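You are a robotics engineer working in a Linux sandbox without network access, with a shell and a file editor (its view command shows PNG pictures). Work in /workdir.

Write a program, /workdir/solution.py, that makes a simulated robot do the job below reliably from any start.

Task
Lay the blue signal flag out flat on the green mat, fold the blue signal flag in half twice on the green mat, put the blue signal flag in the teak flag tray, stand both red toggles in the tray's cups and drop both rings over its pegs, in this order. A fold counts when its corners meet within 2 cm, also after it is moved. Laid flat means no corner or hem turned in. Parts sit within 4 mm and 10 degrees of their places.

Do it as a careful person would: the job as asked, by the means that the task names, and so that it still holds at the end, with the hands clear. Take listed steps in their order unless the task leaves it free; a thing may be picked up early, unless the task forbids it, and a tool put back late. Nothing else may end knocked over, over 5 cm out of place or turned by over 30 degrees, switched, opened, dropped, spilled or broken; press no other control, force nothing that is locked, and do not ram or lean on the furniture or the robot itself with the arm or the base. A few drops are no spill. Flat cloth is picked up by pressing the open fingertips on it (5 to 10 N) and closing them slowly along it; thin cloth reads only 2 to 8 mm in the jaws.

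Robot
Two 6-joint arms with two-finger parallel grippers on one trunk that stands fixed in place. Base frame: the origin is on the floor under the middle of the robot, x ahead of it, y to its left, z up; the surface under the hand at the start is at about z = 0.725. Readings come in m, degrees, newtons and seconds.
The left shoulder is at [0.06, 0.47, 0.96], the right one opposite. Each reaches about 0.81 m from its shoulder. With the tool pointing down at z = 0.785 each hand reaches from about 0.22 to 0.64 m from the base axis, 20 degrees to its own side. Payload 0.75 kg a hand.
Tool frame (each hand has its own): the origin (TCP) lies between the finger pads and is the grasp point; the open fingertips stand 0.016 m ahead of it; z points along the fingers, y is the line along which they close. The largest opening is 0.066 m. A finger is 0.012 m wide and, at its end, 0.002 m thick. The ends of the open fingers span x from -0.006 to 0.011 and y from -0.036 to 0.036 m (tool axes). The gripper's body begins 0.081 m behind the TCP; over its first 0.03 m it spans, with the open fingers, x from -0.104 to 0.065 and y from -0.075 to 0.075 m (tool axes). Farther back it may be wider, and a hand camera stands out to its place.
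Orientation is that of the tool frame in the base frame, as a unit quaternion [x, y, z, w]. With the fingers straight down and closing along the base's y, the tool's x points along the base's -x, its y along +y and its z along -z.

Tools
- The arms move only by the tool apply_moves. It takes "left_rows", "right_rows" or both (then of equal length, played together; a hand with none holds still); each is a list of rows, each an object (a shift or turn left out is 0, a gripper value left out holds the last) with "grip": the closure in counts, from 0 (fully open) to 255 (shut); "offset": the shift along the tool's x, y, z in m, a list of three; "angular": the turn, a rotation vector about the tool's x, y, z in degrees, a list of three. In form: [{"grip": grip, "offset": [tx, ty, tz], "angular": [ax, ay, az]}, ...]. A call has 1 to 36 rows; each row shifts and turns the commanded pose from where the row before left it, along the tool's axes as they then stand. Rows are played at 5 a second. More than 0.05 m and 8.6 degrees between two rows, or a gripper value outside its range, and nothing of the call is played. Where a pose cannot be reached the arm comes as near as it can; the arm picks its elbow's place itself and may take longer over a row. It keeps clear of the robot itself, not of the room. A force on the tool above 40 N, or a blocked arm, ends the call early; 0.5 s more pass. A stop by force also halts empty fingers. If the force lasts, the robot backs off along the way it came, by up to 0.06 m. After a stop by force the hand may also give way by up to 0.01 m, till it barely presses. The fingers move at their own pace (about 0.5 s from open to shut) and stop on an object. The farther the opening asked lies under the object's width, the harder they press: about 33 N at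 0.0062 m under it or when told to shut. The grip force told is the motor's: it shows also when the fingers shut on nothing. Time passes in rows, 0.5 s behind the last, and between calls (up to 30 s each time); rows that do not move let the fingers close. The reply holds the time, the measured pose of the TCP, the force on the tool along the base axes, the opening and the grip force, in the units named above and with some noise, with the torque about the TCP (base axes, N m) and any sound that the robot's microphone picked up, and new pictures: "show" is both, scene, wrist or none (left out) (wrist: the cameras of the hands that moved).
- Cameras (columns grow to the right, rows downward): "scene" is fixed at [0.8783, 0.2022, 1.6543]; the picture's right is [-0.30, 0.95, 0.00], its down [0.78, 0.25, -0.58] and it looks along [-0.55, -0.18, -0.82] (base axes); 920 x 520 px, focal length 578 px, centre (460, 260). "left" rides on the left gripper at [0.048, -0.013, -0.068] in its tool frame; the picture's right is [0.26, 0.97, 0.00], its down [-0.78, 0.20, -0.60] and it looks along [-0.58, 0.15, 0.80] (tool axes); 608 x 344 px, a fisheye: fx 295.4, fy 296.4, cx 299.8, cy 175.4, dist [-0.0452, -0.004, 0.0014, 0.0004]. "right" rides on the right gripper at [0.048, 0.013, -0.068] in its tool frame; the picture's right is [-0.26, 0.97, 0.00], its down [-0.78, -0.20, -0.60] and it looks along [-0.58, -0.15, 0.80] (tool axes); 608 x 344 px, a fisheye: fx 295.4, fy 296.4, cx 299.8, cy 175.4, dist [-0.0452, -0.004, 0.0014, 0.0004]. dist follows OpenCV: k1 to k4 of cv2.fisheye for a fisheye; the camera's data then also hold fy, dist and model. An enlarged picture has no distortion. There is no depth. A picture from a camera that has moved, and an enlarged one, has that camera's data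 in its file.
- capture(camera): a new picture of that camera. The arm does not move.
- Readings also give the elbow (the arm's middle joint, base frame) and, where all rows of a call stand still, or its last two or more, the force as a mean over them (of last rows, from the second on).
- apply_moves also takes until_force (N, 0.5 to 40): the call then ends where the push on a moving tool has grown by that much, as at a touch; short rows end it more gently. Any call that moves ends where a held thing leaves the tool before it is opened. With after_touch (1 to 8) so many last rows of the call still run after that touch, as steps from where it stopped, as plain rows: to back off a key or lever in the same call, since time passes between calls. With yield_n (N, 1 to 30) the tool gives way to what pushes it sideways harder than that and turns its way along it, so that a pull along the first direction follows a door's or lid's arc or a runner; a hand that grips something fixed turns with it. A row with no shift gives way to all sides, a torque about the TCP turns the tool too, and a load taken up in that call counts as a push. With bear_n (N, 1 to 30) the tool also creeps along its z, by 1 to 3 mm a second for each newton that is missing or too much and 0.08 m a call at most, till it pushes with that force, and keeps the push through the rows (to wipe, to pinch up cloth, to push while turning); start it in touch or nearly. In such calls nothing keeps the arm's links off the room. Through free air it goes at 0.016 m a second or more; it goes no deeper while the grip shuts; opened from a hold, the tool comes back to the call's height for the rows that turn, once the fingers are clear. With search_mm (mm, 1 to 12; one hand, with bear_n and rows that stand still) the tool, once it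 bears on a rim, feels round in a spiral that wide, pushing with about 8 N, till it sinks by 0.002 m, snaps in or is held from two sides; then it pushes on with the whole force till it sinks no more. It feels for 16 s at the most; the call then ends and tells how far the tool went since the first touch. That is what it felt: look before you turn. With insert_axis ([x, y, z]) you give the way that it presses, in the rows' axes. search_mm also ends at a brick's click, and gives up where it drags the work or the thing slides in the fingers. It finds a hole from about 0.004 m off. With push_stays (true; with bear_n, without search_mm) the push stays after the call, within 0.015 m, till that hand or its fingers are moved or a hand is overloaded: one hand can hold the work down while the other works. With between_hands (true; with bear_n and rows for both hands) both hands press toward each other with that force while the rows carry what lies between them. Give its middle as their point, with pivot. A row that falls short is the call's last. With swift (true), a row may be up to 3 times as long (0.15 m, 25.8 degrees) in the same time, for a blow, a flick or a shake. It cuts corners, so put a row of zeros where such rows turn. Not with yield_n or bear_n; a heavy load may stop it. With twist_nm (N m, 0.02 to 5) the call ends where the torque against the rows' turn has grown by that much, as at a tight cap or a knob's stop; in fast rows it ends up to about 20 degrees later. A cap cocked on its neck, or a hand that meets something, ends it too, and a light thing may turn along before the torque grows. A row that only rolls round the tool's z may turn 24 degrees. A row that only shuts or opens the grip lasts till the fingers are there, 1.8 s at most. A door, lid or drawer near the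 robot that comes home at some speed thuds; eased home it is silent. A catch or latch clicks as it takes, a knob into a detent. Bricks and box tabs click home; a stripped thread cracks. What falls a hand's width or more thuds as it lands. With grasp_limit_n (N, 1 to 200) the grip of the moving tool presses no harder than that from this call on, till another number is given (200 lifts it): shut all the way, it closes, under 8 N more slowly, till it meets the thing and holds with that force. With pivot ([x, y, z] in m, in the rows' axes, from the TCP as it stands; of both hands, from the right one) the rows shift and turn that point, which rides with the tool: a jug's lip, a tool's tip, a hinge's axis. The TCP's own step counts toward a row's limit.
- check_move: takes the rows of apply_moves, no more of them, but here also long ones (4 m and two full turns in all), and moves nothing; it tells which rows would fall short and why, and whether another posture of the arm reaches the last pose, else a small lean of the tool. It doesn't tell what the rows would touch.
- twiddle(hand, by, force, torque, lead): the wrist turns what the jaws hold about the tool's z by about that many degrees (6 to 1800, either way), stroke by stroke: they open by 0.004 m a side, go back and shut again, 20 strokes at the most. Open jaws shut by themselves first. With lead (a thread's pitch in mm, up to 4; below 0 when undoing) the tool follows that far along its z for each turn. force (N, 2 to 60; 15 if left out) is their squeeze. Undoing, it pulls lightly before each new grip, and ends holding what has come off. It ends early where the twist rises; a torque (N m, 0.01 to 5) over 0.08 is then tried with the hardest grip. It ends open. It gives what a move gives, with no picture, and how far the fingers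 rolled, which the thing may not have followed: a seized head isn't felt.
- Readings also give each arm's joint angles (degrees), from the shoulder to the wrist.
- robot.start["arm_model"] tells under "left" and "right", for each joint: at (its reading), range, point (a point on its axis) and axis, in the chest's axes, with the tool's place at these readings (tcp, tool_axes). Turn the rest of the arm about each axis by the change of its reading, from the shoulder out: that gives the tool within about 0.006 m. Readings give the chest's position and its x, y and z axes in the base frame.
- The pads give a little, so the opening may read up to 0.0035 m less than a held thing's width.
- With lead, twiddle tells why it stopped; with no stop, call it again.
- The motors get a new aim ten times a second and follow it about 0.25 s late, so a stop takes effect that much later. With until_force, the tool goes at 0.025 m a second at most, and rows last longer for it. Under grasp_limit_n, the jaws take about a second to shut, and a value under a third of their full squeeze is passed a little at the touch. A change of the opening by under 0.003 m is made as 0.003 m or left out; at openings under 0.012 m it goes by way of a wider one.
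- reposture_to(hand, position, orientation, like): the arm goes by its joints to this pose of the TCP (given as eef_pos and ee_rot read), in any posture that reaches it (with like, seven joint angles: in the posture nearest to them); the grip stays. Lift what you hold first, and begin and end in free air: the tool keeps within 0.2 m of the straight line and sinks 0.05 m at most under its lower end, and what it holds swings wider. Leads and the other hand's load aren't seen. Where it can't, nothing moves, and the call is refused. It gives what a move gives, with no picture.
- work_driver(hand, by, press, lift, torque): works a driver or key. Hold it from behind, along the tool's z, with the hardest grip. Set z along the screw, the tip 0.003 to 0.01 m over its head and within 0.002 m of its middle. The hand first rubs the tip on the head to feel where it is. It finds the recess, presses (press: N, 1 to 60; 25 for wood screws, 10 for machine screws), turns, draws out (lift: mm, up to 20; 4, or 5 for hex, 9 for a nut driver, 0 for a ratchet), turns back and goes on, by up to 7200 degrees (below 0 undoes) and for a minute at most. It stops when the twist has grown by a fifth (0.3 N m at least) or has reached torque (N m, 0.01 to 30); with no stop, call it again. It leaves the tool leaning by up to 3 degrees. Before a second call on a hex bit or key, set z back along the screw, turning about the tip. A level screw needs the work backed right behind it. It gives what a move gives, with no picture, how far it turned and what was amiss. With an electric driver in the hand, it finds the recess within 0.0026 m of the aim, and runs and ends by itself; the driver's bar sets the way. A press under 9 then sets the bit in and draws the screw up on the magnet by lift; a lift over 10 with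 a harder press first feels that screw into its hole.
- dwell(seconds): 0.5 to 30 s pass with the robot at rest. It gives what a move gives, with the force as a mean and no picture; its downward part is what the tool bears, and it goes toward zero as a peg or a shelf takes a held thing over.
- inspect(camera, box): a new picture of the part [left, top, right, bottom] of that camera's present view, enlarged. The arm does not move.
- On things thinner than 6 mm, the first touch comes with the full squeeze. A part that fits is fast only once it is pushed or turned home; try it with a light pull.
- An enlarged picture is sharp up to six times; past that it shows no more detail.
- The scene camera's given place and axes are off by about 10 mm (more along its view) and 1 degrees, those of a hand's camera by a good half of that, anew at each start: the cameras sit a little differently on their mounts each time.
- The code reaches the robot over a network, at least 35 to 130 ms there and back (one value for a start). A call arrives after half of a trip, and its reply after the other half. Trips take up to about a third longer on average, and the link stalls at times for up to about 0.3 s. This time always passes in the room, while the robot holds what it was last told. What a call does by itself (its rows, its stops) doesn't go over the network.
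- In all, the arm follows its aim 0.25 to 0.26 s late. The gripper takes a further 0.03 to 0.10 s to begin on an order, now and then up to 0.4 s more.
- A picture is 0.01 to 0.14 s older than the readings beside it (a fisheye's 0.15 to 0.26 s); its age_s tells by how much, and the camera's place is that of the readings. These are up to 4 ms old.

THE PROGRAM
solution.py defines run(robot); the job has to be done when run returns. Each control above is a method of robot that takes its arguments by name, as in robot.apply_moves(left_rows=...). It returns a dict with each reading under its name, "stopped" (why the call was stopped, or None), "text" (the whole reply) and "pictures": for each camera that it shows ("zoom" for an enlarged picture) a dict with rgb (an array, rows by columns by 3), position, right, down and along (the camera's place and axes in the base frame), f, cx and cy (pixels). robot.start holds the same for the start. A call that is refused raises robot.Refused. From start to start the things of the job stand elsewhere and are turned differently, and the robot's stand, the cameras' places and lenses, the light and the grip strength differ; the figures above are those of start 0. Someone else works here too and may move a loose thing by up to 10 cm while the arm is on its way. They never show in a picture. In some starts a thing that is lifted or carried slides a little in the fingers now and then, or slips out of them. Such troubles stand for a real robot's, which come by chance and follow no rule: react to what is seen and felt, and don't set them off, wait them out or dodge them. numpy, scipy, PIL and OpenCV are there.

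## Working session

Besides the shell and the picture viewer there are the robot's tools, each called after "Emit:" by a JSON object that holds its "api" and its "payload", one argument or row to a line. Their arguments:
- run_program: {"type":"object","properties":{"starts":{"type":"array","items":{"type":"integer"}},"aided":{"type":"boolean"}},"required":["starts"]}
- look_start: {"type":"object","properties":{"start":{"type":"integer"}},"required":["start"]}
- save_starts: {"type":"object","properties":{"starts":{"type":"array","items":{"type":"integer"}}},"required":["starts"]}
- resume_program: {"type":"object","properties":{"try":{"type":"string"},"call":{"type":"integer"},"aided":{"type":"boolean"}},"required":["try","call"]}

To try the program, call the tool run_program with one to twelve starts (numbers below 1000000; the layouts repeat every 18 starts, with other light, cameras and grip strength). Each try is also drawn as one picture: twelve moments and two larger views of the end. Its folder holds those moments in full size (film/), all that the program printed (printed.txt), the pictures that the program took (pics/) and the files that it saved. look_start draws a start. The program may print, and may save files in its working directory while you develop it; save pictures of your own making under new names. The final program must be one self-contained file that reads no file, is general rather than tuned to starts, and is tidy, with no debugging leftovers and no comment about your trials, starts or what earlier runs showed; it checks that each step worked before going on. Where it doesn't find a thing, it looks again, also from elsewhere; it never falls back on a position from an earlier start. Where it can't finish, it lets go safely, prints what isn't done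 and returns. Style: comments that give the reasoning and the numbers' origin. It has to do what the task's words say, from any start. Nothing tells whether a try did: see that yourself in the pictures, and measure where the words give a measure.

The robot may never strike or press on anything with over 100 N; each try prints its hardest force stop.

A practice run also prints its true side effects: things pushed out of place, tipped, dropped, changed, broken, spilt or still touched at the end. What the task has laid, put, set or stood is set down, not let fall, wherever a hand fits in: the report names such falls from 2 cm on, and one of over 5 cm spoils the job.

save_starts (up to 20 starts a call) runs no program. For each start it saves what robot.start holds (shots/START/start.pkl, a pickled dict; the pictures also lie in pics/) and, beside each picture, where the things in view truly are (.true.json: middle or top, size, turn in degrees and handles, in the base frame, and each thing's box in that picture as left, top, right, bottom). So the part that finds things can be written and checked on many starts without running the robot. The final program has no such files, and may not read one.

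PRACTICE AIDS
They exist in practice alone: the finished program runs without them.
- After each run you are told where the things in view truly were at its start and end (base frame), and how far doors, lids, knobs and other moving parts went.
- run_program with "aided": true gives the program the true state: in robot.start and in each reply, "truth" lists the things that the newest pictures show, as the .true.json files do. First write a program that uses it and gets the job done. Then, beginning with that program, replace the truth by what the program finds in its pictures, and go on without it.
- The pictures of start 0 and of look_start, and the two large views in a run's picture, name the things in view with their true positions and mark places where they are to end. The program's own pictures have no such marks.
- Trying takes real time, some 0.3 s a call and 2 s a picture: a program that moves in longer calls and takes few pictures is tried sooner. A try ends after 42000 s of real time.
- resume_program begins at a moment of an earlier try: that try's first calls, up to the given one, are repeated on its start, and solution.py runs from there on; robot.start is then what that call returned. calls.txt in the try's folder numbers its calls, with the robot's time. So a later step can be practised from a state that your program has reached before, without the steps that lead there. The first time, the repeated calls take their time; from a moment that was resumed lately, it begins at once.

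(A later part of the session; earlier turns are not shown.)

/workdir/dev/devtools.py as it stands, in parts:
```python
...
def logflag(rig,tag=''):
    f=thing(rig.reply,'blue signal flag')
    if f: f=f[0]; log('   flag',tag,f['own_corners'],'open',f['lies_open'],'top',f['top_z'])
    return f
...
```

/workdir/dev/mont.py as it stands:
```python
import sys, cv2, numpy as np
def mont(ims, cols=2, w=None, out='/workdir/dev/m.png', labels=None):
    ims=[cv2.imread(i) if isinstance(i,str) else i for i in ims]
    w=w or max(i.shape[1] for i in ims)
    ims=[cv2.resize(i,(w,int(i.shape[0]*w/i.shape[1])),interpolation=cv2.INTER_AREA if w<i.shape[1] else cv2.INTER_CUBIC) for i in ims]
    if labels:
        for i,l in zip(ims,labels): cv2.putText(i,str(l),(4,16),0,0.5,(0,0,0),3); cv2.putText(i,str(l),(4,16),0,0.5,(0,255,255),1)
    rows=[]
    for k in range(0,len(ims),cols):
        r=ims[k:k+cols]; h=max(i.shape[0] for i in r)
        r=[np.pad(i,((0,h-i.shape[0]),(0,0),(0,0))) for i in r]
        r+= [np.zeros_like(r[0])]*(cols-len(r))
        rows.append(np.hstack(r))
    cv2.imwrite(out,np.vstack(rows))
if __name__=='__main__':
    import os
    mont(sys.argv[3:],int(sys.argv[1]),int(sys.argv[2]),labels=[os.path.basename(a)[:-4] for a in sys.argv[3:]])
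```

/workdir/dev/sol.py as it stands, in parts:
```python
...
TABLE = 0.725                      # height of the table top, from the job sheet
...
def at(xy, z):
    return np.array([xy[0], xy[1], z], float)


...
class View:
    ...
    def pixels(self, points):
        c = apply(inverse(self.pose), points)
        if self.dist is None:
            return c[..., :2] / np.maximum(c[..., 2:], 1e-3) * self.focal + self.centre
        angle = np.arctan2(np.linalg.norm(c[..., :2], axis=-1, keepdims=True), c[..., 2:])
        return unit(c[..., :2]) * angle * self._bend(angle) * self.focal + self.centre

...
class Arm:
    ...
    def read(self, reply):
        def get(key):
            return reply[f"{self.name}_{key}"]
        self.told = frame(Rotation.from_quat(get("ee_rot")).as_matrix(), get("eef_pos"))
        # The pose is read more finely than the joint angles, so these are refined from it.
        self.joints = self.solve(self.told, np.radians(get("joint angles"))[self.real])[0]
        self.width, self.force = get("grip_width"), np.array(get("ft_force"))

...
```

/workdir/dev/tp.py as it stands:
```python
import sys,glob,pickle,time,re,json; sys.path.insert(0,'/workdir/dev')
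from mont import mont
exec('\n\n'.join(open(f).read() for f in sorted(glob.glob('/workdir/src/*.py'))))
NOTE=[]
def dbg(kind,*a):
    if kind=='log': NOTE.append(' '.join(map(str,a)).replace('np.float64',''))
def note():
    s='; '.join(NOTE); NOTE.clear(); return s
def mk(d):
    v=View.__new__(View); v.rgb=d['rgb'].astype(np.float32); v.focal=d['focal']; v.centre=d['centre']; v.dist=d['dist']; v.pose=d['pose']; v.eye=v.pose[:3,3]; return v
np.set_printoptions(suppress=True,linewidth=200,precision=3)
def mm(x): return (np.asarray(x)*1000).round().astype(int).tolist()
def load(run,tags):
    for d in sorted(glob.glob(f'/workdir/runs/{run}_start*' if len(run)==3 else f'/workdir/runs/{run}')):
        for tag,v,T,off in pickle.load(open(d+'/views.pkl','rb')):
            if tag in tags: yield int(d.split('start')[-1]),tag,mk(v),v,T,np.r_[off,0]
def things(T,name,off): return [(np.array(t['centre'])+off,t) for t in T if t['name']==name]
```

Emit:
{"api": "run_program", "payload": {
  "starts": [235,236,237,239,241,243,244,245,246,248,249,251],
  "aided": true
}}

```text
start 235: the program ran to its end; ended at 219 s after 174 calls; force stops 0; side effects: none; picture: runs/057_start235/film.png
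truly, at the start (base frame, m): blue signal flag middle [0.466, -0.03, 0.732], its own corners [[0.327, 0.091, 0.725], [0.318, -0.163, 0.736], [0.618, -0.155, 0.725], [0.622, 0.04, 0.727]], 63% lying open; green mat top [0.465, -0.045, 0.725], turned -90.0 degrees; teak flag tray inside top [0.512, -0.373, 0.731], turned -96.0 degrees; teak flag tray middle [0.487, -0.371, 0.741], turned -96.0 degrees; flag toggle middle [0.302, 0.32, 0.734], turned 84.0 degrees; halyard ring middle [0.382, 0.382, 0.728], turned -20.0 degrees; flag toggle middle [0.498, 0.3, 0.734], turned -92.0 degrees; halyard ring middle [0.351, 0.215, 0.737], turned 100.0 degrees; toggle board middle [0.394, 0.277, 0.733], turned -94.0 degrees
truly, at the end (base frame, m): blue signal flag middle [0.504, -0.463, 0.737], its own corners [[0.583, -0.435, 0.731], [0.594, -0.393, 0.74], [0.598, -0.39, 0.739], [0.568, -0.446, 0.749]], 18% lying open; green mat top [0.465, -0.045, 0.725], turned -90.0 degrees; teak flag tray middle [0.49, -0.444, 0.741], turned -95.0 degrees; flag toggle middle [0.302, 0.32, 0.734], turned 84.0 degrees; halyard ring middle [0.382, 0.382, 0.728], turned -20.0 degrees; flag toggle middle [0.498, 0.3, 0.734], turned -92.0 degrees; halyard ring middle [0.351, 0.215, 0.737], turned 100.0 degrees; toggle board middle [0.394, 0.277, 0.733], turned -94.0 degrees; teak scrubbing brush middle [0.945, -0.415, 0.745], turned -97.0 degrees; winch grease tin middle [0.95, -0.58, 0.745], turned -70.0 degrees

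start 236: the program ran to its end; ended at 324 s after 264 calls; force stops 0; side effects: none; picture: runs/057_start236/film.png
truly, at the start (base frame, m): blue signal flag middle [0.416, 0.07, 0.732], its own corners [[0.277, 0.191, 0.725], [0.268, -0.063, 0.736], [0.568, -0.055, 0.725], [0.572, 0.14, 0.727]], 63% lying open; green mat top [0.415, 0.055, 0.725], turned -90.0 degrees; teak flag tray inside top [0.47, -0.278, 0.731], turned -106.0 degrees; teak flag tray middle [0.446, -0.271, 0.741], turned -106.0 degrees; flag toggle middle [0.272, 0.475, 0.747], turned -56.0 degrees; halyard ring middle [0.261, 0.421, 0.728], turned -168.0 degrees; flag toggle middle [0.381, 0.326, 0.756], turned -105.0 degrees; halyard ring middle [0.289, 0.363, 0.737], turned -153.0 degrees; toggle board middle [0.35, 0.385, 0.733], turned -90.0 degrees
truly, at the end (base frame, m): blue signal flag middle [0.384, -0.018, 0.728], its own corners [[0.401, 0.197, 0.729], [0.369, -0.091, 0.725], [0.394, -0.155, 0.75], [0.521, 0.007, 0.741]], 30% lying open; green mat top [0.415, 0.055, 0.725], turned -90.0 degrees; teak flag tray inside top [0.474, -0.413, 0.731], turned -106.0 degrees; teak flag tray middle [0.45, -0.406, 0.741], turned -106.0 degrees; flag toggle middle [0.272, 0.475, 0.747], turned -56.0 degrees; halyard ring middle [0.261, 0.421, 0.728], turned -168.0 degrees; flag toggle middle [0.381, 0.326, 0.756], turned -105.0 degrees; halyard ring middle [0.289, 0.363, 0.737], turned -153.0 degrees; toggle board middle [0.35, 0.385, 0.733], turned -90.0 degrees
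TROUBLE the second fold does not come about

start 237: the program ran to its end; ended at 224 s after 166 calls; force stops 0; side effects: none; picture: runs/057_start237/film.png
truly, at the start (base frame, m): blue signal flag middle [0.416, -0.03, 0.732], its own corners [[0.277, 0.091, 0.725], [0.268, -0.163, 0.736], [0.568, -0.155, 0.725], [0.572, 0.04, 0.727]], 63% lying open; green mat top [0.415, -0.045, 0.725], turned -90.0 degrees; teak flag tray inside top [0.394, -0.436, 0.731], turned -101.0 degrees; teak flag tray middle [0.369, -0.431, 0.741], turned -101.0 degrees; flag toggle middle [0.297, 0.31, 0.734], turned -86.0 degrees; halyard ring middle [0.353, 0.386, 0.728], turned -95.0 degrees; flag toggle middle [0.429, 0.309, 0.756], turned 125.0 degrees; halyard ring middle [0.327, 0.241, 0.737], turned 90.0 degrees; toggle board middle [0.389, 0.27, 0.733], turned -91.0 degrees
truly, at the end (base frame, m): blue signal flag middle [0.421, -0.5, 0.739], its own corners [[0.498, -0.468, 0.751], [0.489, -0.465, 0.739], [0.5, -0.459, 0.738], [0.483, -0.46, 0.756]], 13% lying open; green mat top [0.415, -0.045, 0.725], turned -90.0 degrees; teak flag tray inside top [0.438, -0.466, 0.731], turned -100.0 degrees; teak flag tray middle [0.413, -0.461, 0.741], turned -100.0 degrees; flag toggle middle [0.297, 0.31, 0.734], turned -86.0 degrees; halyard ring middle [0.353, 0.386, 0.728], turned -95.0 degrees; flag toggle middle [0.429, 0.309, 0.756], turned 125.0 degrees; halyard ring middle [0.327, 0.241, 0.737], turned 90.0 degrees; toggle board middle [0.389, 0.27, 0.733], turned -91.0 degrees; teak scrubbing brush middle [0.895, -0.415, 0.745], turned -97.0 degrees; winch grease tin middle [0.9, -0.58, 0.745], turned -70.0 degrees

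start 239: the program ran to its end; ended at 223 s after 166 calls; force stops 0; side effects: none; picture: runs/057_start239/film.png
truly, at the start (base frame, m): blue signal flag middle [0.416, -0.03, 0.732], its own corners [[0.277, 0.091, 0.725], [0.268, -0.163, 0.736], [0.568, -0.155, 0.725], [0.572, 0.04, 0.727]], 63% lying open; green mat top [0.415, -0.045, 0.725], turned -90.0 degrees; teak flag tray inside top [0.41, -0.312, 0.731], turned -85.0 degrees; teak flag tray middle [0.385, -0.314, 0.741], turned -85.0 degrees; flag toggle middle [0.276, 0.396, 0.747], turned 141.0 degrees; halyard ring middle [0.334, 0.378, 0.728], turned -102.0 degrees; flag toggle middle [0.368, 0.281, 0.756], turned 175.0 degrees; halyard ring middle [0.416, 0.356, 0.734], turned -18.0 degrees; toggle board middle [0.35, 0.285, 0.733], turned -90.0 degrees
truly, at the end (base frame, m): blue signal flag middle [0.419, -0.464, 0.74], its own corners [[0.477, -0.421, 0.742], [0.482, -0.381, 0.767], [0.448, -0.388, 0.732], [0.477, -0.448, 0.75]], 15% lying open; green mat top [0.415, -0.045, 0.725], turned -90.0 degrees; teak flag tray inside top [0.415, -0.434, 0.731], turned -85.0 degrees; teak flag tray middle [0.39, -0.436, 0.741], turned -85.0 degrees; flag toggle middle [0.276, 0.396, 0.747], turned 141.0 degrees; halyard ring middle [0.334, 0.378, 0.728], turned -102.0 degrees; flag toggle middle [0.368, 0.281, 0.756], turned 175.0 degrees; halyard ring middle [0.416, 0.356, 0.734], turned -18.0 degrees; toggle board middle [0.35, 0.285, 0.733], turned -90.0 degrees; teak scrubbing brush middle [0.895, -0.415, 0.745], turned -97.0 degrees; winch grease tin middle [0.9, -0.58, 0.745], turned -70.0 degrees

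start 241: the program ran to its end; ended at 259 s after 192 calls; force stops 0; side effects: none; picture: runs/057_start241/film.png
truly, at the start (base frame, m): blue signal flag middle [0.416, 0.07, 0.733], its own corners [[0.277, 0.192, 0.725], [0.267, -0.061, 0.735], [0.565, -0.05, 0.743], [0.572, 0.14, 0.727]], 62% lying open; green mat top [0.415, 0.055, 0.725], turned -90.0 degrees; teak flag tray inside top [0.468, -0.207, 0.731], turned -70.0 degrees; teak flag tray middle [0.445, -0.216, 0.741], turned -70.0 degrees; flag toggle middle [0.323, 0.516, 0.747], turned -12.0 degrees; halyard ring middle [0.268, 0.481, 0.728], turned -68.0 degrees; flag toggle middle [0.355, 0.326, 0.756], turned 142.0 degrees; halyard ring middle [0.403, 0.383, 0.737], turned -159.0 degrees; toggle board middle [0.352, 0.358, 0.733], turned -88.0 degrees
truly, at the end (base frame, m): blue signal flag middle [0.468, -0.394, 0.738], its own corners [[0.495, -0.27, 0.732], [0.506, -0.374, 0.733], [0.521, -0.366, 0.735], [0.501, -0.28, 0.741]], 19% lying open; green mat top [0.415, 0.055, 0.725], turned -90.0 degrees; teak flag tray inside top [0.473, -0.371, 0.731], turned -70.0 degrees; teak flag tray middle [0.45, -0.38, 0.741], turned -70.0 degrees; flag toggle middle [0.323, 0.516, 0.747], turned -12.0 degrees; halyard ring middle [0.268, 0.481, 0.728], turned -68.0 degrees; flag toggle middle [0.355, 0.326, 0.756], turned 142.0 degrees; halyard ring middle [0.403, 0.383, 0.737], turned -159.0 degrees; toggle board middle [0.352, 0.358, 0.733], turned -88.0 degrees; teak scrubbing brush middle [0.895, -0.315, 0.745], turned -97.0 degrees; winch grease tin middle [0.9, -0.48, 0.745], turned -70.0 degrees

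start 243: the program ran to its end; ended at 139 s after 109 calls; force stops 0; side effects: signal flag is still touched; picture: runs/057_start243/film.png
truly, at the start (base frame, m): blue signal flag middle [0.416, 0.07, 0.732], its own corners [[0.277, 0.191, 0.725], [0.268, -0.063, 0.736], [0.568, -0.055, 0.725], [0.572, 0.14, 0.727]], 63% lying open; green mat top [0.415, 0.055, 0.725], turned -90.0 degrees; teak flag tray inside top [0.438, -0.302, 0.731], turned -63.0 degrees; teak flag tray middle [0.416, -0.314, 0.741], turned -63.0 degrees; flag toggle middle [0.254, 0.485, 0.747], turned -100.0 degrees; halyard ring middle [0.353, 0.441, 0.737], turned 67.0 degrees; flag toggle middle [0.252, 0.315, 0.734], turned 90.0 degrees; halyard ring middle [0.341, 0.323, 0.737], turned -137.0 degrees; toggle board middle [0.343, 0.381, 0.733], turned -84.0 degrees
truly, at the end (base frame, m): blue signal flag middle [0.382, 0.023, 0.732], its own corners [[0.466, 0.14, 0.727], [0.464, -0.086, 0.726], [0.463, -0.093, 0.725], [0.454, 0.126, 0.736]], 32% lying open; green mat top [0.415, 0.055, 0.725], turned -90.0 degrees; teak flag tray inside top [0.444, -0.39, 0.731], turned -64.0 degrees; teak flag tray middle [0.421, -0.401, 0.741], turned -64.0 degrees; flag toggle middle [0.254, 0.485, 0.747], turned -100.0 degrees; halyard ring middle [0.353, 0.441, 0.737], turned 67.0 degrees; flag toggle middle [0.252, 0.315, 0.734], turned 90.0 degrees; halyard ring middle [0.341, 0.323, 0.737], turned -137.0 degrees; toggle board middle [0.343, 0.381, 0.733], turned -84.0 degrees
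solution.py:1693: RuntimeWarning: invalid value encountered in arccos
  taken, lean = tips_of(arm.pose), np.degrees(np.arccos(-R[2, 2]))
  r = _umath_linalg.det(a, signature=signature)
CRASH

start 244: the program ran to its end; ended at 207 s after 159 calls; force stops 0; side effects: none; picture: runs/057_start244/film.png
truly, at the start (base frame, m): blue signal flag middle [0.416, -0.03, 0.732], its own corners [[0.277, 0.091, 0.725], [0.268, -0.163, 0.736], [0.568, -0.155, 0.725], [0.572, 0.04, 0.727]], 63% lying open; green mat top [0.415, -0.045, 0.725], turned -90.0 degrees; teak flag tray inside top [0.389, -0.426, 0.731], turned -88.0 degrees; teak flag tray middle [0.364, -0.427, 0.741], turned -88.0 degrees; flag toggle middle [0.379, 0.378, 0.747], turned 138.0 degrees; halyard ring middle [0.304, 0.405, 0.728], turned 136.0 degrees; flag toggle middle [0.424, 0.211, 0.756], turned 82.0 degrees; halyard ring middle [0.333, 0.211, 0.744], turned -73.0 degrees; toggle board middle [0.354, 0.251, 0.733], turned -73.0 degrees
truly, at the end (base frame, m): blue signal flag middle [0.347, -0.113, 0.735], its own corners [[0.413, -0.105, 0.733], [0.407, -0.003, 0.734], [0.433, -0.018, 0.732], [0.396, -0.086, 0.742]], 20% lying open; green mat top [0.415, -0.045, 0.725], turned -90.0 degrees; teak flag tray inside top [0.411, -0.439, 0.731], turned -87.0 degrees; teak flag tray middle [0.386, -0.441, 0.741], turned -87.0 degrees; flag toggle middle [0.379, 0.378, 0.747], turned 138.0 degrees; halyard ring middle [0.304, 0.405, 0.728], turned 136.0 degrees; flag toggle middle [0.424, 0.211, 0.756], turned 82.0 degrees; halyard ring middle [0.333, 0.211, 0.744], turned -73.0 degrees; toggle board middle [0.354, 0.251, 0.733], turned -73.0 degrees
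TROUBLE the flag's corners are not to be seen

start 245: the program ran to its end; ended at 218 s after 167 calls; force stops 0; side effects: none; picture: runs/057_start245/film.png
truly, at the start (base frame, m): blue signal flag middle [0.416, 0.07, 0.732], its own corners [[0.277, 0.191, 0.725], [0.268, -0.063, 0.736], [0.568, -0.055, 0.725], [0.572, 0.14, 0.727]], 63% lying open; green mat top [0.415, 0.055, 0.725], turned -90.0 degrees; teak flag tray inside top [0.442, -0.31, 0.731], turned -82.0 degrees; teak flag tray middle [0.417, -0.313, 0.741], turned -82.0 degrees; flag toggle middle [0.313, 0.499, 0.747], turned -75.0 degrees; halyard ring middle [0.26, 0.478, 0.728], turned -14.0 degrees; flag toggle middle [0.401, 0.323, 0.756], turned 74.0 degrees; halyard ring middle [0.28, 0.316, 0.734], turned 148.0 degrees; toggle board middle [0.351, 0.381, 0.733], turned -91.0 degrees
truly, at the end (base frame, m): blue signal flag middle [0.433, -0.396, 0.738], its own corners [[0.5, -0.31, 0.733], [0.492, -0.339, 0.732], [0.499, -0.335, 0.731], [0.481, -0.321, 0.735]], 17% lying open; green mat top [0.415, 0.055, 0.725], turned -90.0 degrees; teak flag tray inside top [0.441, -0.37, 0.731], turned -82.0 degrees; teak flag tray middle [0.416, -0.373, 0.741], turned -82.0 degrees; flag toggle middle [0.313, 0.499, 0.747], turned -75.0 degrees; halyard ring middle [0.26, 0.478, 0.728], turned -14.0 degrees; flag toggle middle [0.401, 0.323, 0.756], turned 74.0 degrees; halyard ring middle [0.28, 0.316, 0.734], turned 148.0 degrees; toggle board middle [0.351, 0.381, 0.733], turned -91.0 degrees; teak scrubbing brush middle [0.895, -0.315, 0.745], turned -97.0 degrees

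start 246: the program ran to its end; ended at 208 s after 165 calls; force stops 0; side effects: none; picture: runs/057_start246/film.png
truly, at the start (base frame, m): blue signal flag middle [0.416, 0.12, 0.732], its own corners [[0.277, 0.241, 0.725], [0.268, -0.013, 0.736], [0.568, -0.005, 0.725], [0.572, 0.19, 0.727]], 63% lying open; green mat top [0.415, 0.105, 0.725], turned -90.0 degrees; teak flag tray inside top [0.432, -0.278, 0.731], turned -93.0 degrees; teak flag tray middle [0.407, -0.277, 0.741], turned -93.0 degrees; flag toggle middle [0.259, 0.498, 0.747], turned 37.0 degrees; halyard ring middle [0.362, 0.527, 0.728], turned -75.0 degrees; flag toggle middle [0.326, 0.372, 0.756], turned 173.0 degrees; halyard ring middle [0.32, 0.439, 0.737], turned 144.0 degrees; toggle board middle [0.35, 0.435, 0.733], turned -90.0 degrees
truly, at the end (base frame, m): blue signal flag middle [0.42, -0.357, 0.739], its own corners [[0.518, -0.307, 0.732], [0.482, -0.341, 0.734], [0.501, -0.353, 0.731], [0.511, -0.302, 0.734]], 17% lying open; green mat top [0.415, 0.105, 0.725], turned -90.0 degrees; teak flag tray inside top [0.432, -0.333, 0.731], turned -94.0 degrees; teak flag tray middle [0.407, -0.331, 0.741], turned -94.0 degrees; flag toggle middle [0.259, 0.498, 0.747], turned 37.0 degrees; halyard ring middle [0.362, 0.527, 0.728], turned -75.0 degrees; flag toggle middle [0.326, 0.372, 0.756], turned 173.0 degrees; halyard ring middle [0.32, 0.439, 0.737], turned 144.0 degrees; toggle board middle [0.35, 0.435, 0.733], turned -90.0 degrees; teak scrubbing brush middle [0.895, -0.265, 0.745], turned -97.0 degrees; winch grease tin middle [0.9, -0.43, 0.745], turned -70.0 degrees

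start 248: the program ran to its end; ended at 310 s after 261 calls; force stops 0; side effects: none; picture: runs/057_start248/film.png
truly, at the start (base frame, m): blue signal flag middle [0.466, -0.08, 0.732], its own corners [[0.327, 0.041, 0.725], [0.318, -0.213, 0.736], [0.618, -0.205, 0.725], [0.622, -0.01, 0.727]], 63% lying open; green mat top [0.465, -0.095, 0.725], turned -90.0 degrees; teak flag tray inside top [0.493, -0.411, 0.731], turned -72.0 degrees; teak flag tray middle [0.469, -0.418, 0.741], turned -72.0 degrees; flag toggle middle [0.437, 0.36, 0.747], turned -60.0 degrees; halyard ring middle [0.351, 0.316, 0.728], turned 21.0 degrees; flag toggle middle [0.305, 0.219, 0.734], turned 82.0 degrees; halyard ring middle [0.39, 0.246, 0.741], turned 167.0 degrees; toggle board middle [0.4, 0.235, 0.733], turned -90.0 degrees
truly, at the end (base frame, m): blue signal flag middle [0.489, -0.497, 0.738], its own corners [[0.534, -0.379, 0.733], [0.536, -0.502, 0.734], [0.558, -0.511, 0.732], [0.531, -0.395, 0.739]], 18% lying open; green mat top [0.465, -0.095, 0.725], turned -90.0 degrees; teak flag tray inside top [0.491, -0.459, 0.731], turned -72.0 degrees; teak flag tray middle [0.467, -0.467, 0.741], turned -72.0 degrees; flag toggle middle [0.437, 0.36, 0.747], turned -60.0 degrees; halyard ring middle [0.351, 0.316, 0.728], turned 21.0 degrees; flag toggle middle [0.305, 0.219, 0.734], turned 82.0 degrees; halyard ring middle [0.39, 0.246, 0.741], turned 167.0 degrees; toggle board middle [0.4, 0.235, 0.733], turned -90.0 degrees; teak scrubbing brush middle [0.945, -0.465, 0.745], turned -97.0 degrees

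start 249: the program ran to its end; ended at 187 s after 146 calls; force stops 0; side effects: none; picture: runs/057_start249/film.png
truly, at the start (base frame, m): blue signal flag middle [0.416, -0.03, 0.732], its own corners [[0.277, 0.091, 0.725], [0.268, -0.163, 0.736], [0.568, -0.155, 0.725], [0.572, 0.04, 0.727]], 63% lying open; green mat top [0.415, -0.045, 0.725], turned -90.0 degrees; teak flag tray inside top [0.394, -0.397, 0.731], turned -104.0 degrees; teak flag tray middle [0.37, -0.39, 0.741], turned -104.0 degrees; flag toggle middle [0.372, 0.427, 0.734], turned -155.0 degrees; halyard ring middle [0.298, 0.356, 0.734], turned -77.0 degrees; flag toggle middle [0.401, 0.374, 0.734], turned 162.0 degrees; halyard ring middle [0.425, 0.238, 0.735], turned -94.0 degrees; toggle board middle [0.35, 0.285, 0.733], turned -90.0 degrees
truly, at the end (base frame, m): blue signal flag middle [0.421, -0.488, 0.736], its own corners [[0.484, -0.454, 0.738], [0.51, -0.431, 0.748], [0.517, -0.421, 0.731], [0.481, -0.446, 0.739]], 17% lying open; green mat top [0.415, -0.045, 0.725], turned -90.0 degrees; teak flag tray inside top [0.431, -0.47, 0.731], turned -105.0 degrees; teak flag tray middle [0.407, -0.463, 0.741], turned -105.0 degrees; flag toggle middle [0.372, 0.427, 0.734], turned -155.0 degrees; halyard ring middle [0.298, 0.356, 0.734], turned -77.0 degrees; flag toggle middle [0.401, 0.374, 0.734], turned 162.0 degrees; halyard ring middle [0.425, 0.238, 0.735], turned -94.0 degrees; toggle board middle [0.35, 0.285, 0.733], turned -90.0 degrees; teak scrubbing brush middle [0.895, -0.415, 0.745], turned -97.0 degrees; winch grease tin middle [0.9, -0.58, 0.745], turned -70.0 degrees

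start 251: the program ran to its end; ended at 240 s after 189 calls; force stops 0; side effects: none; picture: runs/057_start251/film.png
truly, at the start (base frame, m): blue signal flag middle [0.416, -0.03, 0.732], its own corners [[0.277, 0.091, 0.725], [0.268, -0.163, 0.736], [0.568, -0.155, 0.725], [0.572, 0.04, 0.727]], 63% lying open; green mat top [0.415, -0.045, 0.725], turned -90.0 degrees; teak flag tray inside top [0.426, -0.382, 0.731], turned -114.0 degrees; teak flag tray middle [0.403, -0.372, 0.741], turned -114.0 degrees; flag toggle middle [0.313, 0.401, 0.747], turned 142.0 degrees; halyard ring middle [0.371, 0.386, 0.728], turned -47.0 degrees; flag toggle middle [0.406, 0.215, 0.756], turned -60.0 degrees; halyard ring middle [0.361, 0.285, 0.737], turned -129.0 degrees; toggle board middle [0.348, 0.259, 0.733], turned -79.0 degrees
truly, at the end (base frame, m): blue signal flag middle [0.437, -0.507, 0.738], its own corners [[0.518, -0.476, 0.734], [0.494, -0.486, 0.733], [0.516, -0.47, 0.732], [0.515, -0.468, 0.735]], 14% lying open; green mat top [0.415, -0.045, 0.725], turned -90.0 degrees; teak flag tray inside top [0.439, -0.488, 0.731], turned -114.0 degrees; teak flag tray middle [0.416, -0.478, 0.741], turned -114.0 degrees; flag toggle middle [0.313, 0.401, 0.747], turned 142.0 degrees; halyard ring middle [0.371, 0.386, 0.728], turned -47.0 degrees; flag toggle middle [0.406, 0.215, 0.756], turned -60.0 degrees; halyard ring middle [0.361, 0.285, 0.737], turned -129.0 degrees; toggle board middle [0.348, 0.259, 0.733], turned -79.0 degrees; teak scrubbing brush middle [0.895, -0.415, 0.745], turned -97.0 degrees; winch grease tin middle [0.9, -0.58, 0.745], turned -70.0 degrees
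```

```bash
cd /workdir; for d in runs/057_start*; do echo $d; grep -E '^(P FOLD1|P reopen|K |Q FOLD2|Q SQ|Q STOWED|TROUBLE|Trace|   WOULD)' $d/log.txt | cut -c1-150 | sed 's/ top.*//; s/, /,/g; s/short.in.z //'; done
```

```text
runs/057_start235
P FOLD1   t60 L [5,7] [3,11] R [-1,1] [0,0] at [449,159] [447,-220] 0.46 0.742
K r t100 w 2.0 off -8.6 zero -1.0 at [388,-36,0] true -7.3 C [[60,144,3],[66,-156,0],[68,-155,0],[52,138,11]]
P reopen  t109 L [9,5] [2,11] R [-1,2] [0,0] at [452,123] [443,-214] 0.41 0.755
K r t123 w 2.0 off -1.4 zero -1.0 at [384,-27,1] true -20.8 C [[71,113,2],[71,-153,0],[73,-149,0],[61,104,13]]
P reopen  t132 L [9,8] [2,13] R [2,-2] [0,0] at [428,116] [444,-195] 0.38 0.757
K r t147 w 2.5 off 2.9 zero -1.0 at [390,-20,1] true -35.1 C [[69,76,7],[67,-141,0],[67,-141,1],[58,64,19]]
Q FOLD2   t154 MAX 70 H 69 at [433,-38] [[11,-26,12],[-8,33,8],[2,28,2],[-5,-36,19]]
Q SQ      t171 MAX 66 H 64 at [455,-36] [[-4,-18,2],[1,28,9],[9,24,3],[-6,-36,26]]
Q SQ      t186 MAX 53 H 52 at [466,-39] [[-6,-18,1],[5,23,9],[12,20,4],[-12,-26,13]]
   WOULD GIVE UP 49
Q STOWED  t219 MAX 64 H 64 at [583,-415] [[-3,-19,6],[8,23,15],[12,26,14],[-18,-30,24]]
runs/057_start236
P FOLD1   t65 L [2,7] [3,12] R [-1,0] [0,1] at [453,216] [443,-163] 0.47 0.743
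K l t94 w 2.1 off -1.5 zero -0.7 at [388,32,2] true -5.6 C [[70,149,3],[52,-158,0],[54,-158,1],[65,144,12]]
P reopen  t103 L [6,8] [3,12] R [1,0] [0,1] at [447,205] [423,-140] 0.42 0.746
K l t124 w 2.1 off 4.8 zero -0.7 at [385,35,2] true 2.4 C [[61,140,3],[48,-129,0],[46,-135,0],[55,133,13]]
P reopen  t132 L [6,7] [3,12] R [3,-5] [0,0] at [435,202] [410,-121] 0.38 0.757
K l t146 w 2.1 off -7.3 zero -0.7 at [385,24,2] true 14.2 C [[66,135,2],[45,-98,0],[42,-110,0],[60,129,12]]
P reopen  t155 L [7,8] [3,12] R [3,-7] [0,0] at [441,184] [408,-105] 0.34 0.763
K l t170 w 2.1 off -6.6 zero -0.7 at [390,10,2] true 31.2 C [[69,134,2],[38,-63,0],[42,-72,0],[62,127,12]]
P reopen  t178 L [5,11] [2,12] R [0,-11] [0,0] at [432,182] [417,-83] 0.32 0.769
K l t194 w 2.3 off -6.1 zero -0.7 at [388,-1,2] true 42.5 C [[61,141,3],[23,-48,0],[30,-56,2],[56,133,12]]
P reopen  t204 L [5,8] [3,12] R [-6,-8] [0,6] at [435,173] [407,-77] 0.29 0.771
K l t219 w 2.1 off -2.8 zero -0.7 at [387,-8,2] true 54.6 C [[62,147,3],[18,-32,0],[27,-34,18],[57,139,12]]
Q FOLD2   t226 MAX 188 H 187 at [416,8] [[45,76,2],[-59,-42,0],[-24,-98,22],[38,64,12]]
TROUBLE the second fold does not come about
runs/057_start237
P FOLD1   t55 L [3,5] [3,14] R [1,1] [0,1] at [452,158] [445,-221] 0.47 0.742
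K r t78 w 2.5 off -6.4 zero -1.6 at [387,-31,1] true -11.1 C [[74,140,2],[64,-158,0],[66,-156,0],[70,131,15]]
P reopen  t91 L [5,7] [2,16] R [-2,1] [0,1] at [449,134] [433,-209] 0.4 0.752
K r t106 w 2.2 off 1.1 zero -1.6 at [385,-32,2] true -4.2 C [[68,133,2],[49,-141,0],[57,-137,0],[62,127,17]]
P reopen  t117 L [5,7] [2,14] R [-6,1] [0,0] at [446,125] [422,-194] 0.36 0.759
K r t132 w 2.2 off 16.3 zero -1.6 at [388,-31,2] true -12.1 C [[68,110,2],[36,-129,0],[44,-130,1],[61,100,11]]
P reopen  t144 L [5,10] [2,13] R [-5,-4] [0,3] at [449,108] [424,-173] 0.32 0.757
K r t158 w 2.5 off 1.6 zero -1.6 at [386,-32,1] true -13.6 C [[73,87,3],[43,-104,0],[49,-113,11],[63,75,11]]
Q FOLD2   t164 MAX 40 H 39 at [423,-55] [[1,7,5],[-5,1,2],[18,-14,0],[-15,6,12]]
Q SQ      t184 MAX 21 H 14 at [431,-46] [[2,-2,21],[-3,-1,7],[8,5,5],[-5,-1,21]]
Q STOWED  t224 MAX 25 H 17 at [483,-464] [[6,-5,26],[-4,-2,14],[8,4,13],[-10,3,31]]
runs/057_start239
P FOLD1   t65 L [-5,11] [2,11] R [6,-6] [0,0] at [444,164] [456,-214] 0.47 0.745
K r t90 w 1.9 off 0.1 zero 0.7 at [390,-33,0] true 0.2 C [[63,159,3],[56,-150,0],[51,-157,0],[64,149,12]]
P reopen  t99 L [1,11] [3,11] R [6,-9] [0,0] at [459,141] [456,-187] 0.41 0.756
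K r t114 w 2.2 off 5.7 zero 0.7 at [391,-21,0] true -10.0 C [[77,121,3],[72,-131,0],[68,-140,6],[75,109,12]]
P reopen  t123 L [4,13] [2,11] R [6,-11] [0,1] at [472,111] [459,-174] 0.36 0.757
K r t137 w 2.2 off 4.2 zero 0.7 at [389,-11,0] true -25.6 C [[83,88,3],[77,-127,0],[73,-138,0],[77,76,11]]
P reopen  t145 L [9,6] [10,15] R [8,-12] [0,0] at [461,97] [454,-172] 0.33 0.761
K r t161 w 2.6 off 1.9 zero 0.7 at [389,-5,0] true -43.6 C [[77,56,2],[72,-134,0],[66,-146,10],[62,49,25]]
Q FOLD2   t172 MAX 78 H 76 at [421,-73] [[-7,-1,36],[20,42,25],[-19,-9,0],[7,-33,40]]
Q SQ      t190 MAX 62 H 61 at [440,-61] [[0,-4,12],[20,33,28],[-16,-4,0],[-3,-24,17]]
Q STOWED  t223 MAX 69 H 67 at [475,-409] [[6,-12,17],[11,28,42],[-23,21,7],[6,-39,25]]
runs/057_start241
P FOLD1   t78 L [-7,13] [2,12] R [-3,-3] [0,0] at [438,216] [440,-164] 0.45 0.745
K l t104 w 2.2 off -0.3 zero 0.7 at [383,24,0] true -1.7 C [[68,154,2],[60,-147,0],[63,-152,0],[69,140,12]]
P reopen  t113 L [0,14] [2,12] R [3,-8] [0,0] at [450,197] [439,-138] 0.4 0.753
K l t129 w 2.0 off -0.9 zero 0.7 at [383,26,0] true 1.7 C [[73,136,2],[70,-121,0],[68,-134,0],[72,124,12]]
P reopen  t139 L [0,13] [2,12] R [5,-16] [0,0] at [445,194] [436,-114] 0.37 0.754
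K l t171 w 2.0 off -4.0 zero 0.7 at [384,16,0] true 18.9 C [[72,144,3],[47,-92,0],[45,-109,0],[71,132,13]]
P reopen  t180 L [1,14] [2,12] R [5,-18] [0,0] at [439,191] [411,-91] 0.32 0.758
K l t196 w 2.2 off -0.9 zero 0.7 at [380,6,0] true 40.9 C [[66,155,2],[37,-56,0],[36,-78,0],[64,143,12]]
Q FOLD2   t203 MAX 102 H 102 at [418,61] [[18,49,2],[-24,-44,1],[-9,-41,1],[17,35,12]]
Q SQ      t225 MAX 101 H 101 at [421,83] [[11,49,0],[-19,-47,1],[-4,-43,0],[11,41,8]]
Q STOWED  t259 MAX 105 H 105 at [505,-325] [[-11,52,7],[0,-51,8],[15,-43,10],[-5,42,16]]
runs/057_start243
P FOLD1   t63 L [4,13] [2,13] R [11,-3] [1,0] at [448,222] [458,-157] 0.47 0.744
K l t82 w 2.2 off 0.8 zero 0.8 at [395,28,1] true 3.6 C [[77,147,2],[83,-133,2],[74,-139,0],[67,138,12]]
P reopen  t92 L [8,16] [3,11] R [8,-1] [0,1] at [453,196] [470,-133] 0.42 0.751
K l t115 w 2.2 off 0.2 zero 0.8 at [394,25,1] true 5.9 C [[65,134,3],[79,-112,2],[71,-118,0],[55,120,11]]
P reopen  t124 L [10,17] [2,11] R [8,-5] [1,0] at [459,179] [470,-117] 0.38 0.757
K l t139 w 2.2 off -0.8 zero 0.8 at [392,22,1] true 1.5 C [[77,120,2],[75,-106,1],[74,-113,0],[65,106,11]]
Traceback (most recent call last):
runs/057_start244
P FOLD1   t62 L [-3,4] [2,12] R [0,1] [0,0] at [448,153] [444,-226] 0.45 0.746
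K r t84 w 2.2 off -5.8 zero -1.0 at [387,-35,0] true -15.3 C [[82,134,2],[60,-159,0],[62,-158,0],[84,122,18]]
P reopen  t94 L [-1,5] [2,11] R [-2,1] [0,0] at [445,136] [437,-207] 0.39 0.756
K r t110 w 2.0 off 8.9 zero -1.0 at [390,-34,0] true -4.9 C [[58,135,3],[53,-141,0],[56,-142,0],[59,128,13]]
P reopen  t118 L [2,3] [2,11] R [-2,-2] [0,0] at [441,121] [434,-195] 0.36 0.758
K r t134 w 2.0 off 6.0 zero -1.0 at [389,-19,0] true -19.5 C [[55,109,3],[53,-145,0],[57,-144,0],[54,104,15]]
P reopen  t143 L [1,6] [2,11] R [-3,0] [0,0] at [440,105] [412,-194] 0.32 0.758
K r t159 w 2.2 off 5.1 zero -1.0 at [387,-10,0] true -37.9 C [[64,72,4],[48,-148,0],[53,-148,0],[59,71,14]]
P reopen  t168 L [6,-4] [4,15] R [-3,-1] [0,0] at [438,89] [408,-181] 0.29 0.76
K r t190 w 2.5 off 4.3 zero -1.0 at [388,4,0] true -49.5 C [[49,45,8],[37,-153,0],[41,-153,0],[29,61,22]]
Q FOLD2   t198 MAX 102 H 102 at [416,-52] [[1,-52,8],[-5,50,9],[21,35,7],[-16,-33,17]]
TROUBLE the flag's corners are not to be seen
runs/057_start245
P FOLD1   t57 L [5,4] [3,12] R [-4,4] [0,0] at [450,217] [446,-162] 0.46 0.743
K l t78 w 2.2 off 3.7 zero 0.3 at [392,27,-1] true 5.1 C [[64,156,3],[65,-147,0],[69,-143,0],[57,153,12]]
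P reopen  t88 L [7,3] [3,13] R [-4,5] [0,0] at [451,209] [452,-130] 0.42 0.753
K l t102 w 2.2 off 8.2 zero 0.3 at [394,39,0] true 4.4 C [[66,138,2],[70,-129,0],[75,-126,0],[58,134,14]]
P reopen  t112 L [7,4] [3,13] R [-7,5] [0,0] at [462,199] [456,-109] 0.39 0.755
K l t126 w 2.2 off 14.5 zero 0.3 at [385,39,-1] true 1.8 C [[79,120,3],[69,-117,0],[75,-113,0],[70,118,15]]
P reopen  t135 L [8,3] [2,14] R [-7,3] [0,0] at [466,183] [435,-108] 0.37 0.754
K l t156 w 2.2 off -0.3 zero 0.3 at [391,37,-1] true 6.0 C [[75,118,3],[55,-104,0],[63,-104,0],[67,114,16]]
Q FOLD2   t163 MAX 26 H 26 at [439,60] [[9,10,2],[-11,-7,1],[0,-13,0],[1,9,13]]
Q SQ      t181 MAX 27 H 27 at [443,67] [[11,13,2],[-7,-7,0],[4,-13,0],[-8,5,2]]
Q STOWED  t218 MAX 30 H 30 at [497,-330] [[7,16,8],[-1,-13,7],[6,-9,6],[-12,5,10]]
runs/057_start246
P FOLD1   t58 L [-3,5] [3,13] R [-4,1] [0,0] at [447,266] [441,-113] 0.45 0.743
K l t79 w 1.8 off 1.8 zero -1.3 at [390,75,0] true -1.9 C [[64,157,3],[50,-159,0],[56,-158,0],[64,153,12]]
P reopen  t88 L [3,3] [3,12] R [-4,-4] [0,0] at [472,233] [439,-96] 0.39 0.754
K l t103 w 2.1 off 3.6 zero -1.3 at [388,76,0] true -9.3 C [[91,119,3],[52,-137,0],[57,-140,0],[87,120,14]]
P reopen  t112 L [6,1] [3,13] R [-8,0] [0,0] at [472,221] [436,-82] 0.36 0.761
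K l t127 w 2.1 off -4.1 zero -1.3 at [393,62,0] true 7.0 C [[88,122,3],[50,-106,0],[58,-109,0],[83,122,13]]
P reopen  t136 L [5,0] [3,13] R [-11,1] [0,0] at [485,200] [447,-66] 0.33 0.761
K l t151 w 2.3 off -2.5 zero -1.3 at [382,54,0] true 11.9 C [[105,111,3],[51,-89,0],[71,-86,0],[100,111,15]]
Q FOLD2   t158 MAX 52 H 52 at [452,46] [[19,16,2],[-27,-10,1],[-7,-21,0],[14,14,12]]
Q SQ      t177 MAX 44 H 44 at [459,53] [[15,14,1],[-21,-12,2],[-2,-23,2],[7,20,2]]
Q STOWED  t208 MAX 52 H 52 at [501,-322] [[15,19,7],[-21,-15,9],[-2,-27,6],[8,24,9]]
runs/057_start248
P FOLD1   t70 L [6,9] [3,13] R [7,-3] [0,0] at [453,124] [449,-254] 0.47 0.743
K r t97 w 1.6 off 1.7 zero -1.7 at [390,-72,2] true 2.4 C [[53,164,2],[62,-153,0],[55,-155,0],[43,155,12]]
P reopen  t106 L [8,12] [2,12] R [12,-7] [0,0] at [418,120] [452,-218] 0.41 0.754
K r t120 w 2.2 off -2.6 zero -1.7 at [387,-72,2] true 22.2 C [[37,160,3],[71,-104,0],[61,-115,0],[29,148,13]]
P reopen  t129 L [7,12] [2,12] R [12,-10] [0,0] at [415,110] [454,-195] 0.36 0.756
K r t145 w 2.3 off -4.7 zero -1.7 at [389,-80,2] true 30.7 C [[37,154,2],[68,-78,0],[62,-96,0],[28,143,12]]
P reopen  t156 L [8,11] [2,12] R [14,-24] [0,0] at [405,103] [451,-177] 0.34 0.755
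K r t170 w 2.6 off -5.1 zero -1.7 at [387,-86,1] true 43.2 C [[44,149,2],[64,-52,0],[68,-65,2],[34,140,12]]
P reopen  t179 L [9,9] [2,11] R [3,-24] [0,6] at [417,93] [445,-166] 0.31 0.757
K r t203 w 2.7 off -7.9 zero -1.7 at [389,-94,1] true 42.1 C [[48,141,3],[52,-43,0],[51,-63,0],[38,132,13]]
P reopen  t212 L [9,11] [2,11] R [2,-23] [0,0] at [420,80] [440,-161] 0.29 0.758
K r t227 w 2.4 off -7.2 zero -1.7 at [390,-105,1] true 53.1 C [[45,145,2],[42,-28,0],[45,-37,22],[35,134,12]]
P reopen  t237 L [9,11] [2,12] R [0,-33] [0,1] at [412,73] [431,-147] 0.27 0.76
K r t252 w 2.3 off -3.0 zero -1.7 at [384,-116,1] true 61.1 C [[52,150,2],[33,-12,0],[31,-32,26],[41,140,13]]
Q FOLD2   t259 MAX 144 H 144 at [435,-77] [[19,73,3],[-25,-59,1],[-6,-69,1],[12,55,11]]
Q SQ      t276 MAX 143 H 143 at [443,-68] [[23,70,2],[-28,-60,3],[-9,-69,1],[15,58,9]]
Q STOWED  t310 MAX 134 H 134 at [538,-445] [[-6,68,8],[-4,-55,9],[18,-64,7],[-9,52,14]]
runs/057_start249
P FOLD1   t59 L [-6,9] [3,13] R [-3,-2] [0,0] at [436,164] [436,-215] 0.43 0.746
K r t78 w 1.8 off -4.7 zero -2.3 at [383,-27,1] true -5.1 C [[55,148,2],[64,-153,0],[68,-155,0],[59,139,14]]
P reopen  t86 L [-2,8] [3,12] R [-2,-3] [0,0] at [445,132] [447,-194] 0.36 0.749
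K r t106 w 2.1 off 4.6 zero -2.3 at [380,-16,1] true -12.2 C [[61,120,3],[77,-138,0],[79,-141,0],[62,112,11]]
P reopen  t115 L [1,7] [3,11] R [-1,-5] [0,0] at [439,122] [464,-175] 0.34 0.76
K r t129 w 2.1 off 2.8 zero -2.3 at [380,-12,1] true -18.4 C [[55,107,2],[78,-138,0],[79,-143,0],[53,102,11]]
Q FOLD2   t136 MAX 47 H 47 at [421,-26] [[-1,-20,6],[-4,22,14],[5,22,14],[-1,-24,15]]
Q SQ      t154 MAX 48 H 47 at [434,-18] [[-12,-16,2],[8,10,19],[15,22,0],[-13,-16,12]]
   WOULD GIVE UP 40
Q STOWED  t187 MAX 47 H 47 at [503,-443] [[-14,-16,13],[12,7,23],[19,17,6],[-17,-8,14]]
runs/057_start251
P FOLD1   t60 L [-1,10] [3,11] R [-16,-18] [0,0] at [449,160] [435,-204] 0.45 0.743
K r t80 w 2.0 off 3.8 zero 0.1 at [387,-35,1] true 9.9 C [[71,154,3],[60,-122,0],[78,-141,0],[68,147,12]]
P reopen  t89 L [3,8] [3,11] R [-19,-17] [0,0] at [462,126] [435,-178] 0.39 0.76
K r t103 w 2.3 off -2.2 zero 0.1 at [383,-33,1] true 1.6 C [[74,130,2],[52,-114,0],[75,-128,0],[71,120,11]]
P reopen  t112 L [3,11] [2,11] R [-21,-17] [0,0] at [441,119] [424,-165] 0.33 0.758
K r t134 w 2.3 off 14.6 zero 0.1 at [390,-34,1] true -0.2 C [[56,112,9],[42,-101,0],[65,-116,0],[49,105,14]]
P reopen  t143 L [0,18] [2,11] R [-20,-17] [0,0] at [434,108] [419,-167] 0.33 0.76
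K r t158 w 2.3 off -0.1 zero 0.1 at [387,-35,1] true -3.5 C [[48,110,4],[38,-97,0],[58,-119,0],[46,91,15]]
Q FOLD2   t164 MAX 45 H 45 at [416,-48] [[21,-6,4],[-24,-7,1],[5,7,3],[-2,6,14]]
Q SQ      t183 MAX 31 H 31 at [428,-40] [[11,0,1],[-18,-11,1],[5,3,2],[2,7,5]]
Q SQ      t238 MAX 28 H 28 at [508,-477] [[7,-1,9],[-17,-11,8],[5,5,7],[4,7,10]]
Q STOWED  t240 MAX 28 H 28 at [508,-477] [[7,-1,9],[-17,-11,8],[5,5,7],[4,7,10]]
```

```bash
cd /workdir && cat > /tmp/mid.py <<'EOF'
import sys
exec(open('/workdir/dev/tp.py').read())
cnt={}; out=[]
W={248:1.6,246:1.8,249:1.8,239:1.9,235:2.0,251:2.0,236:2.1,241:2.2,243:2.2,244:2.2,245:2.2,237:2.5}
ims={}
for st,tag,v,d,T,off in load('057',['mid']):
    k=cnt[st]=cnt.get(st,-1)+1
    if k!=1: continue
    f=[t for t in T if t['name']=='blue signal flag'][0]; C=np.array(f['own_corners'])+off; m=C.mean(0)
    p=v.pixels(at([m[0]-0.03,m[1]],TABLE+0.015)); im=np.clip(v.rgb[...,::-1]*1.3,0,255).astype(np.uint8)
    c=cv2.getRectSubPix(im,(220,170),(float(p[0]),float(p[1]))); c=cv2.resize(c,None,fx=2,fy=2,interpolation=cv2.INTER_CUBIC)
    cv2.putText(c,f'{st} w{W[st]}',(5,20),0,0.7,(0,255,255),2); ims[st]=c
o=[ims[s] for s in W]
cv2.imwrite('/workdir/dev/m.png',np.vstack([np.hstack(o[i:i+4]) for i in range(0,12,4)]))
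EOF
python3 /tmp/mid.py
```

```text
(no output)
```

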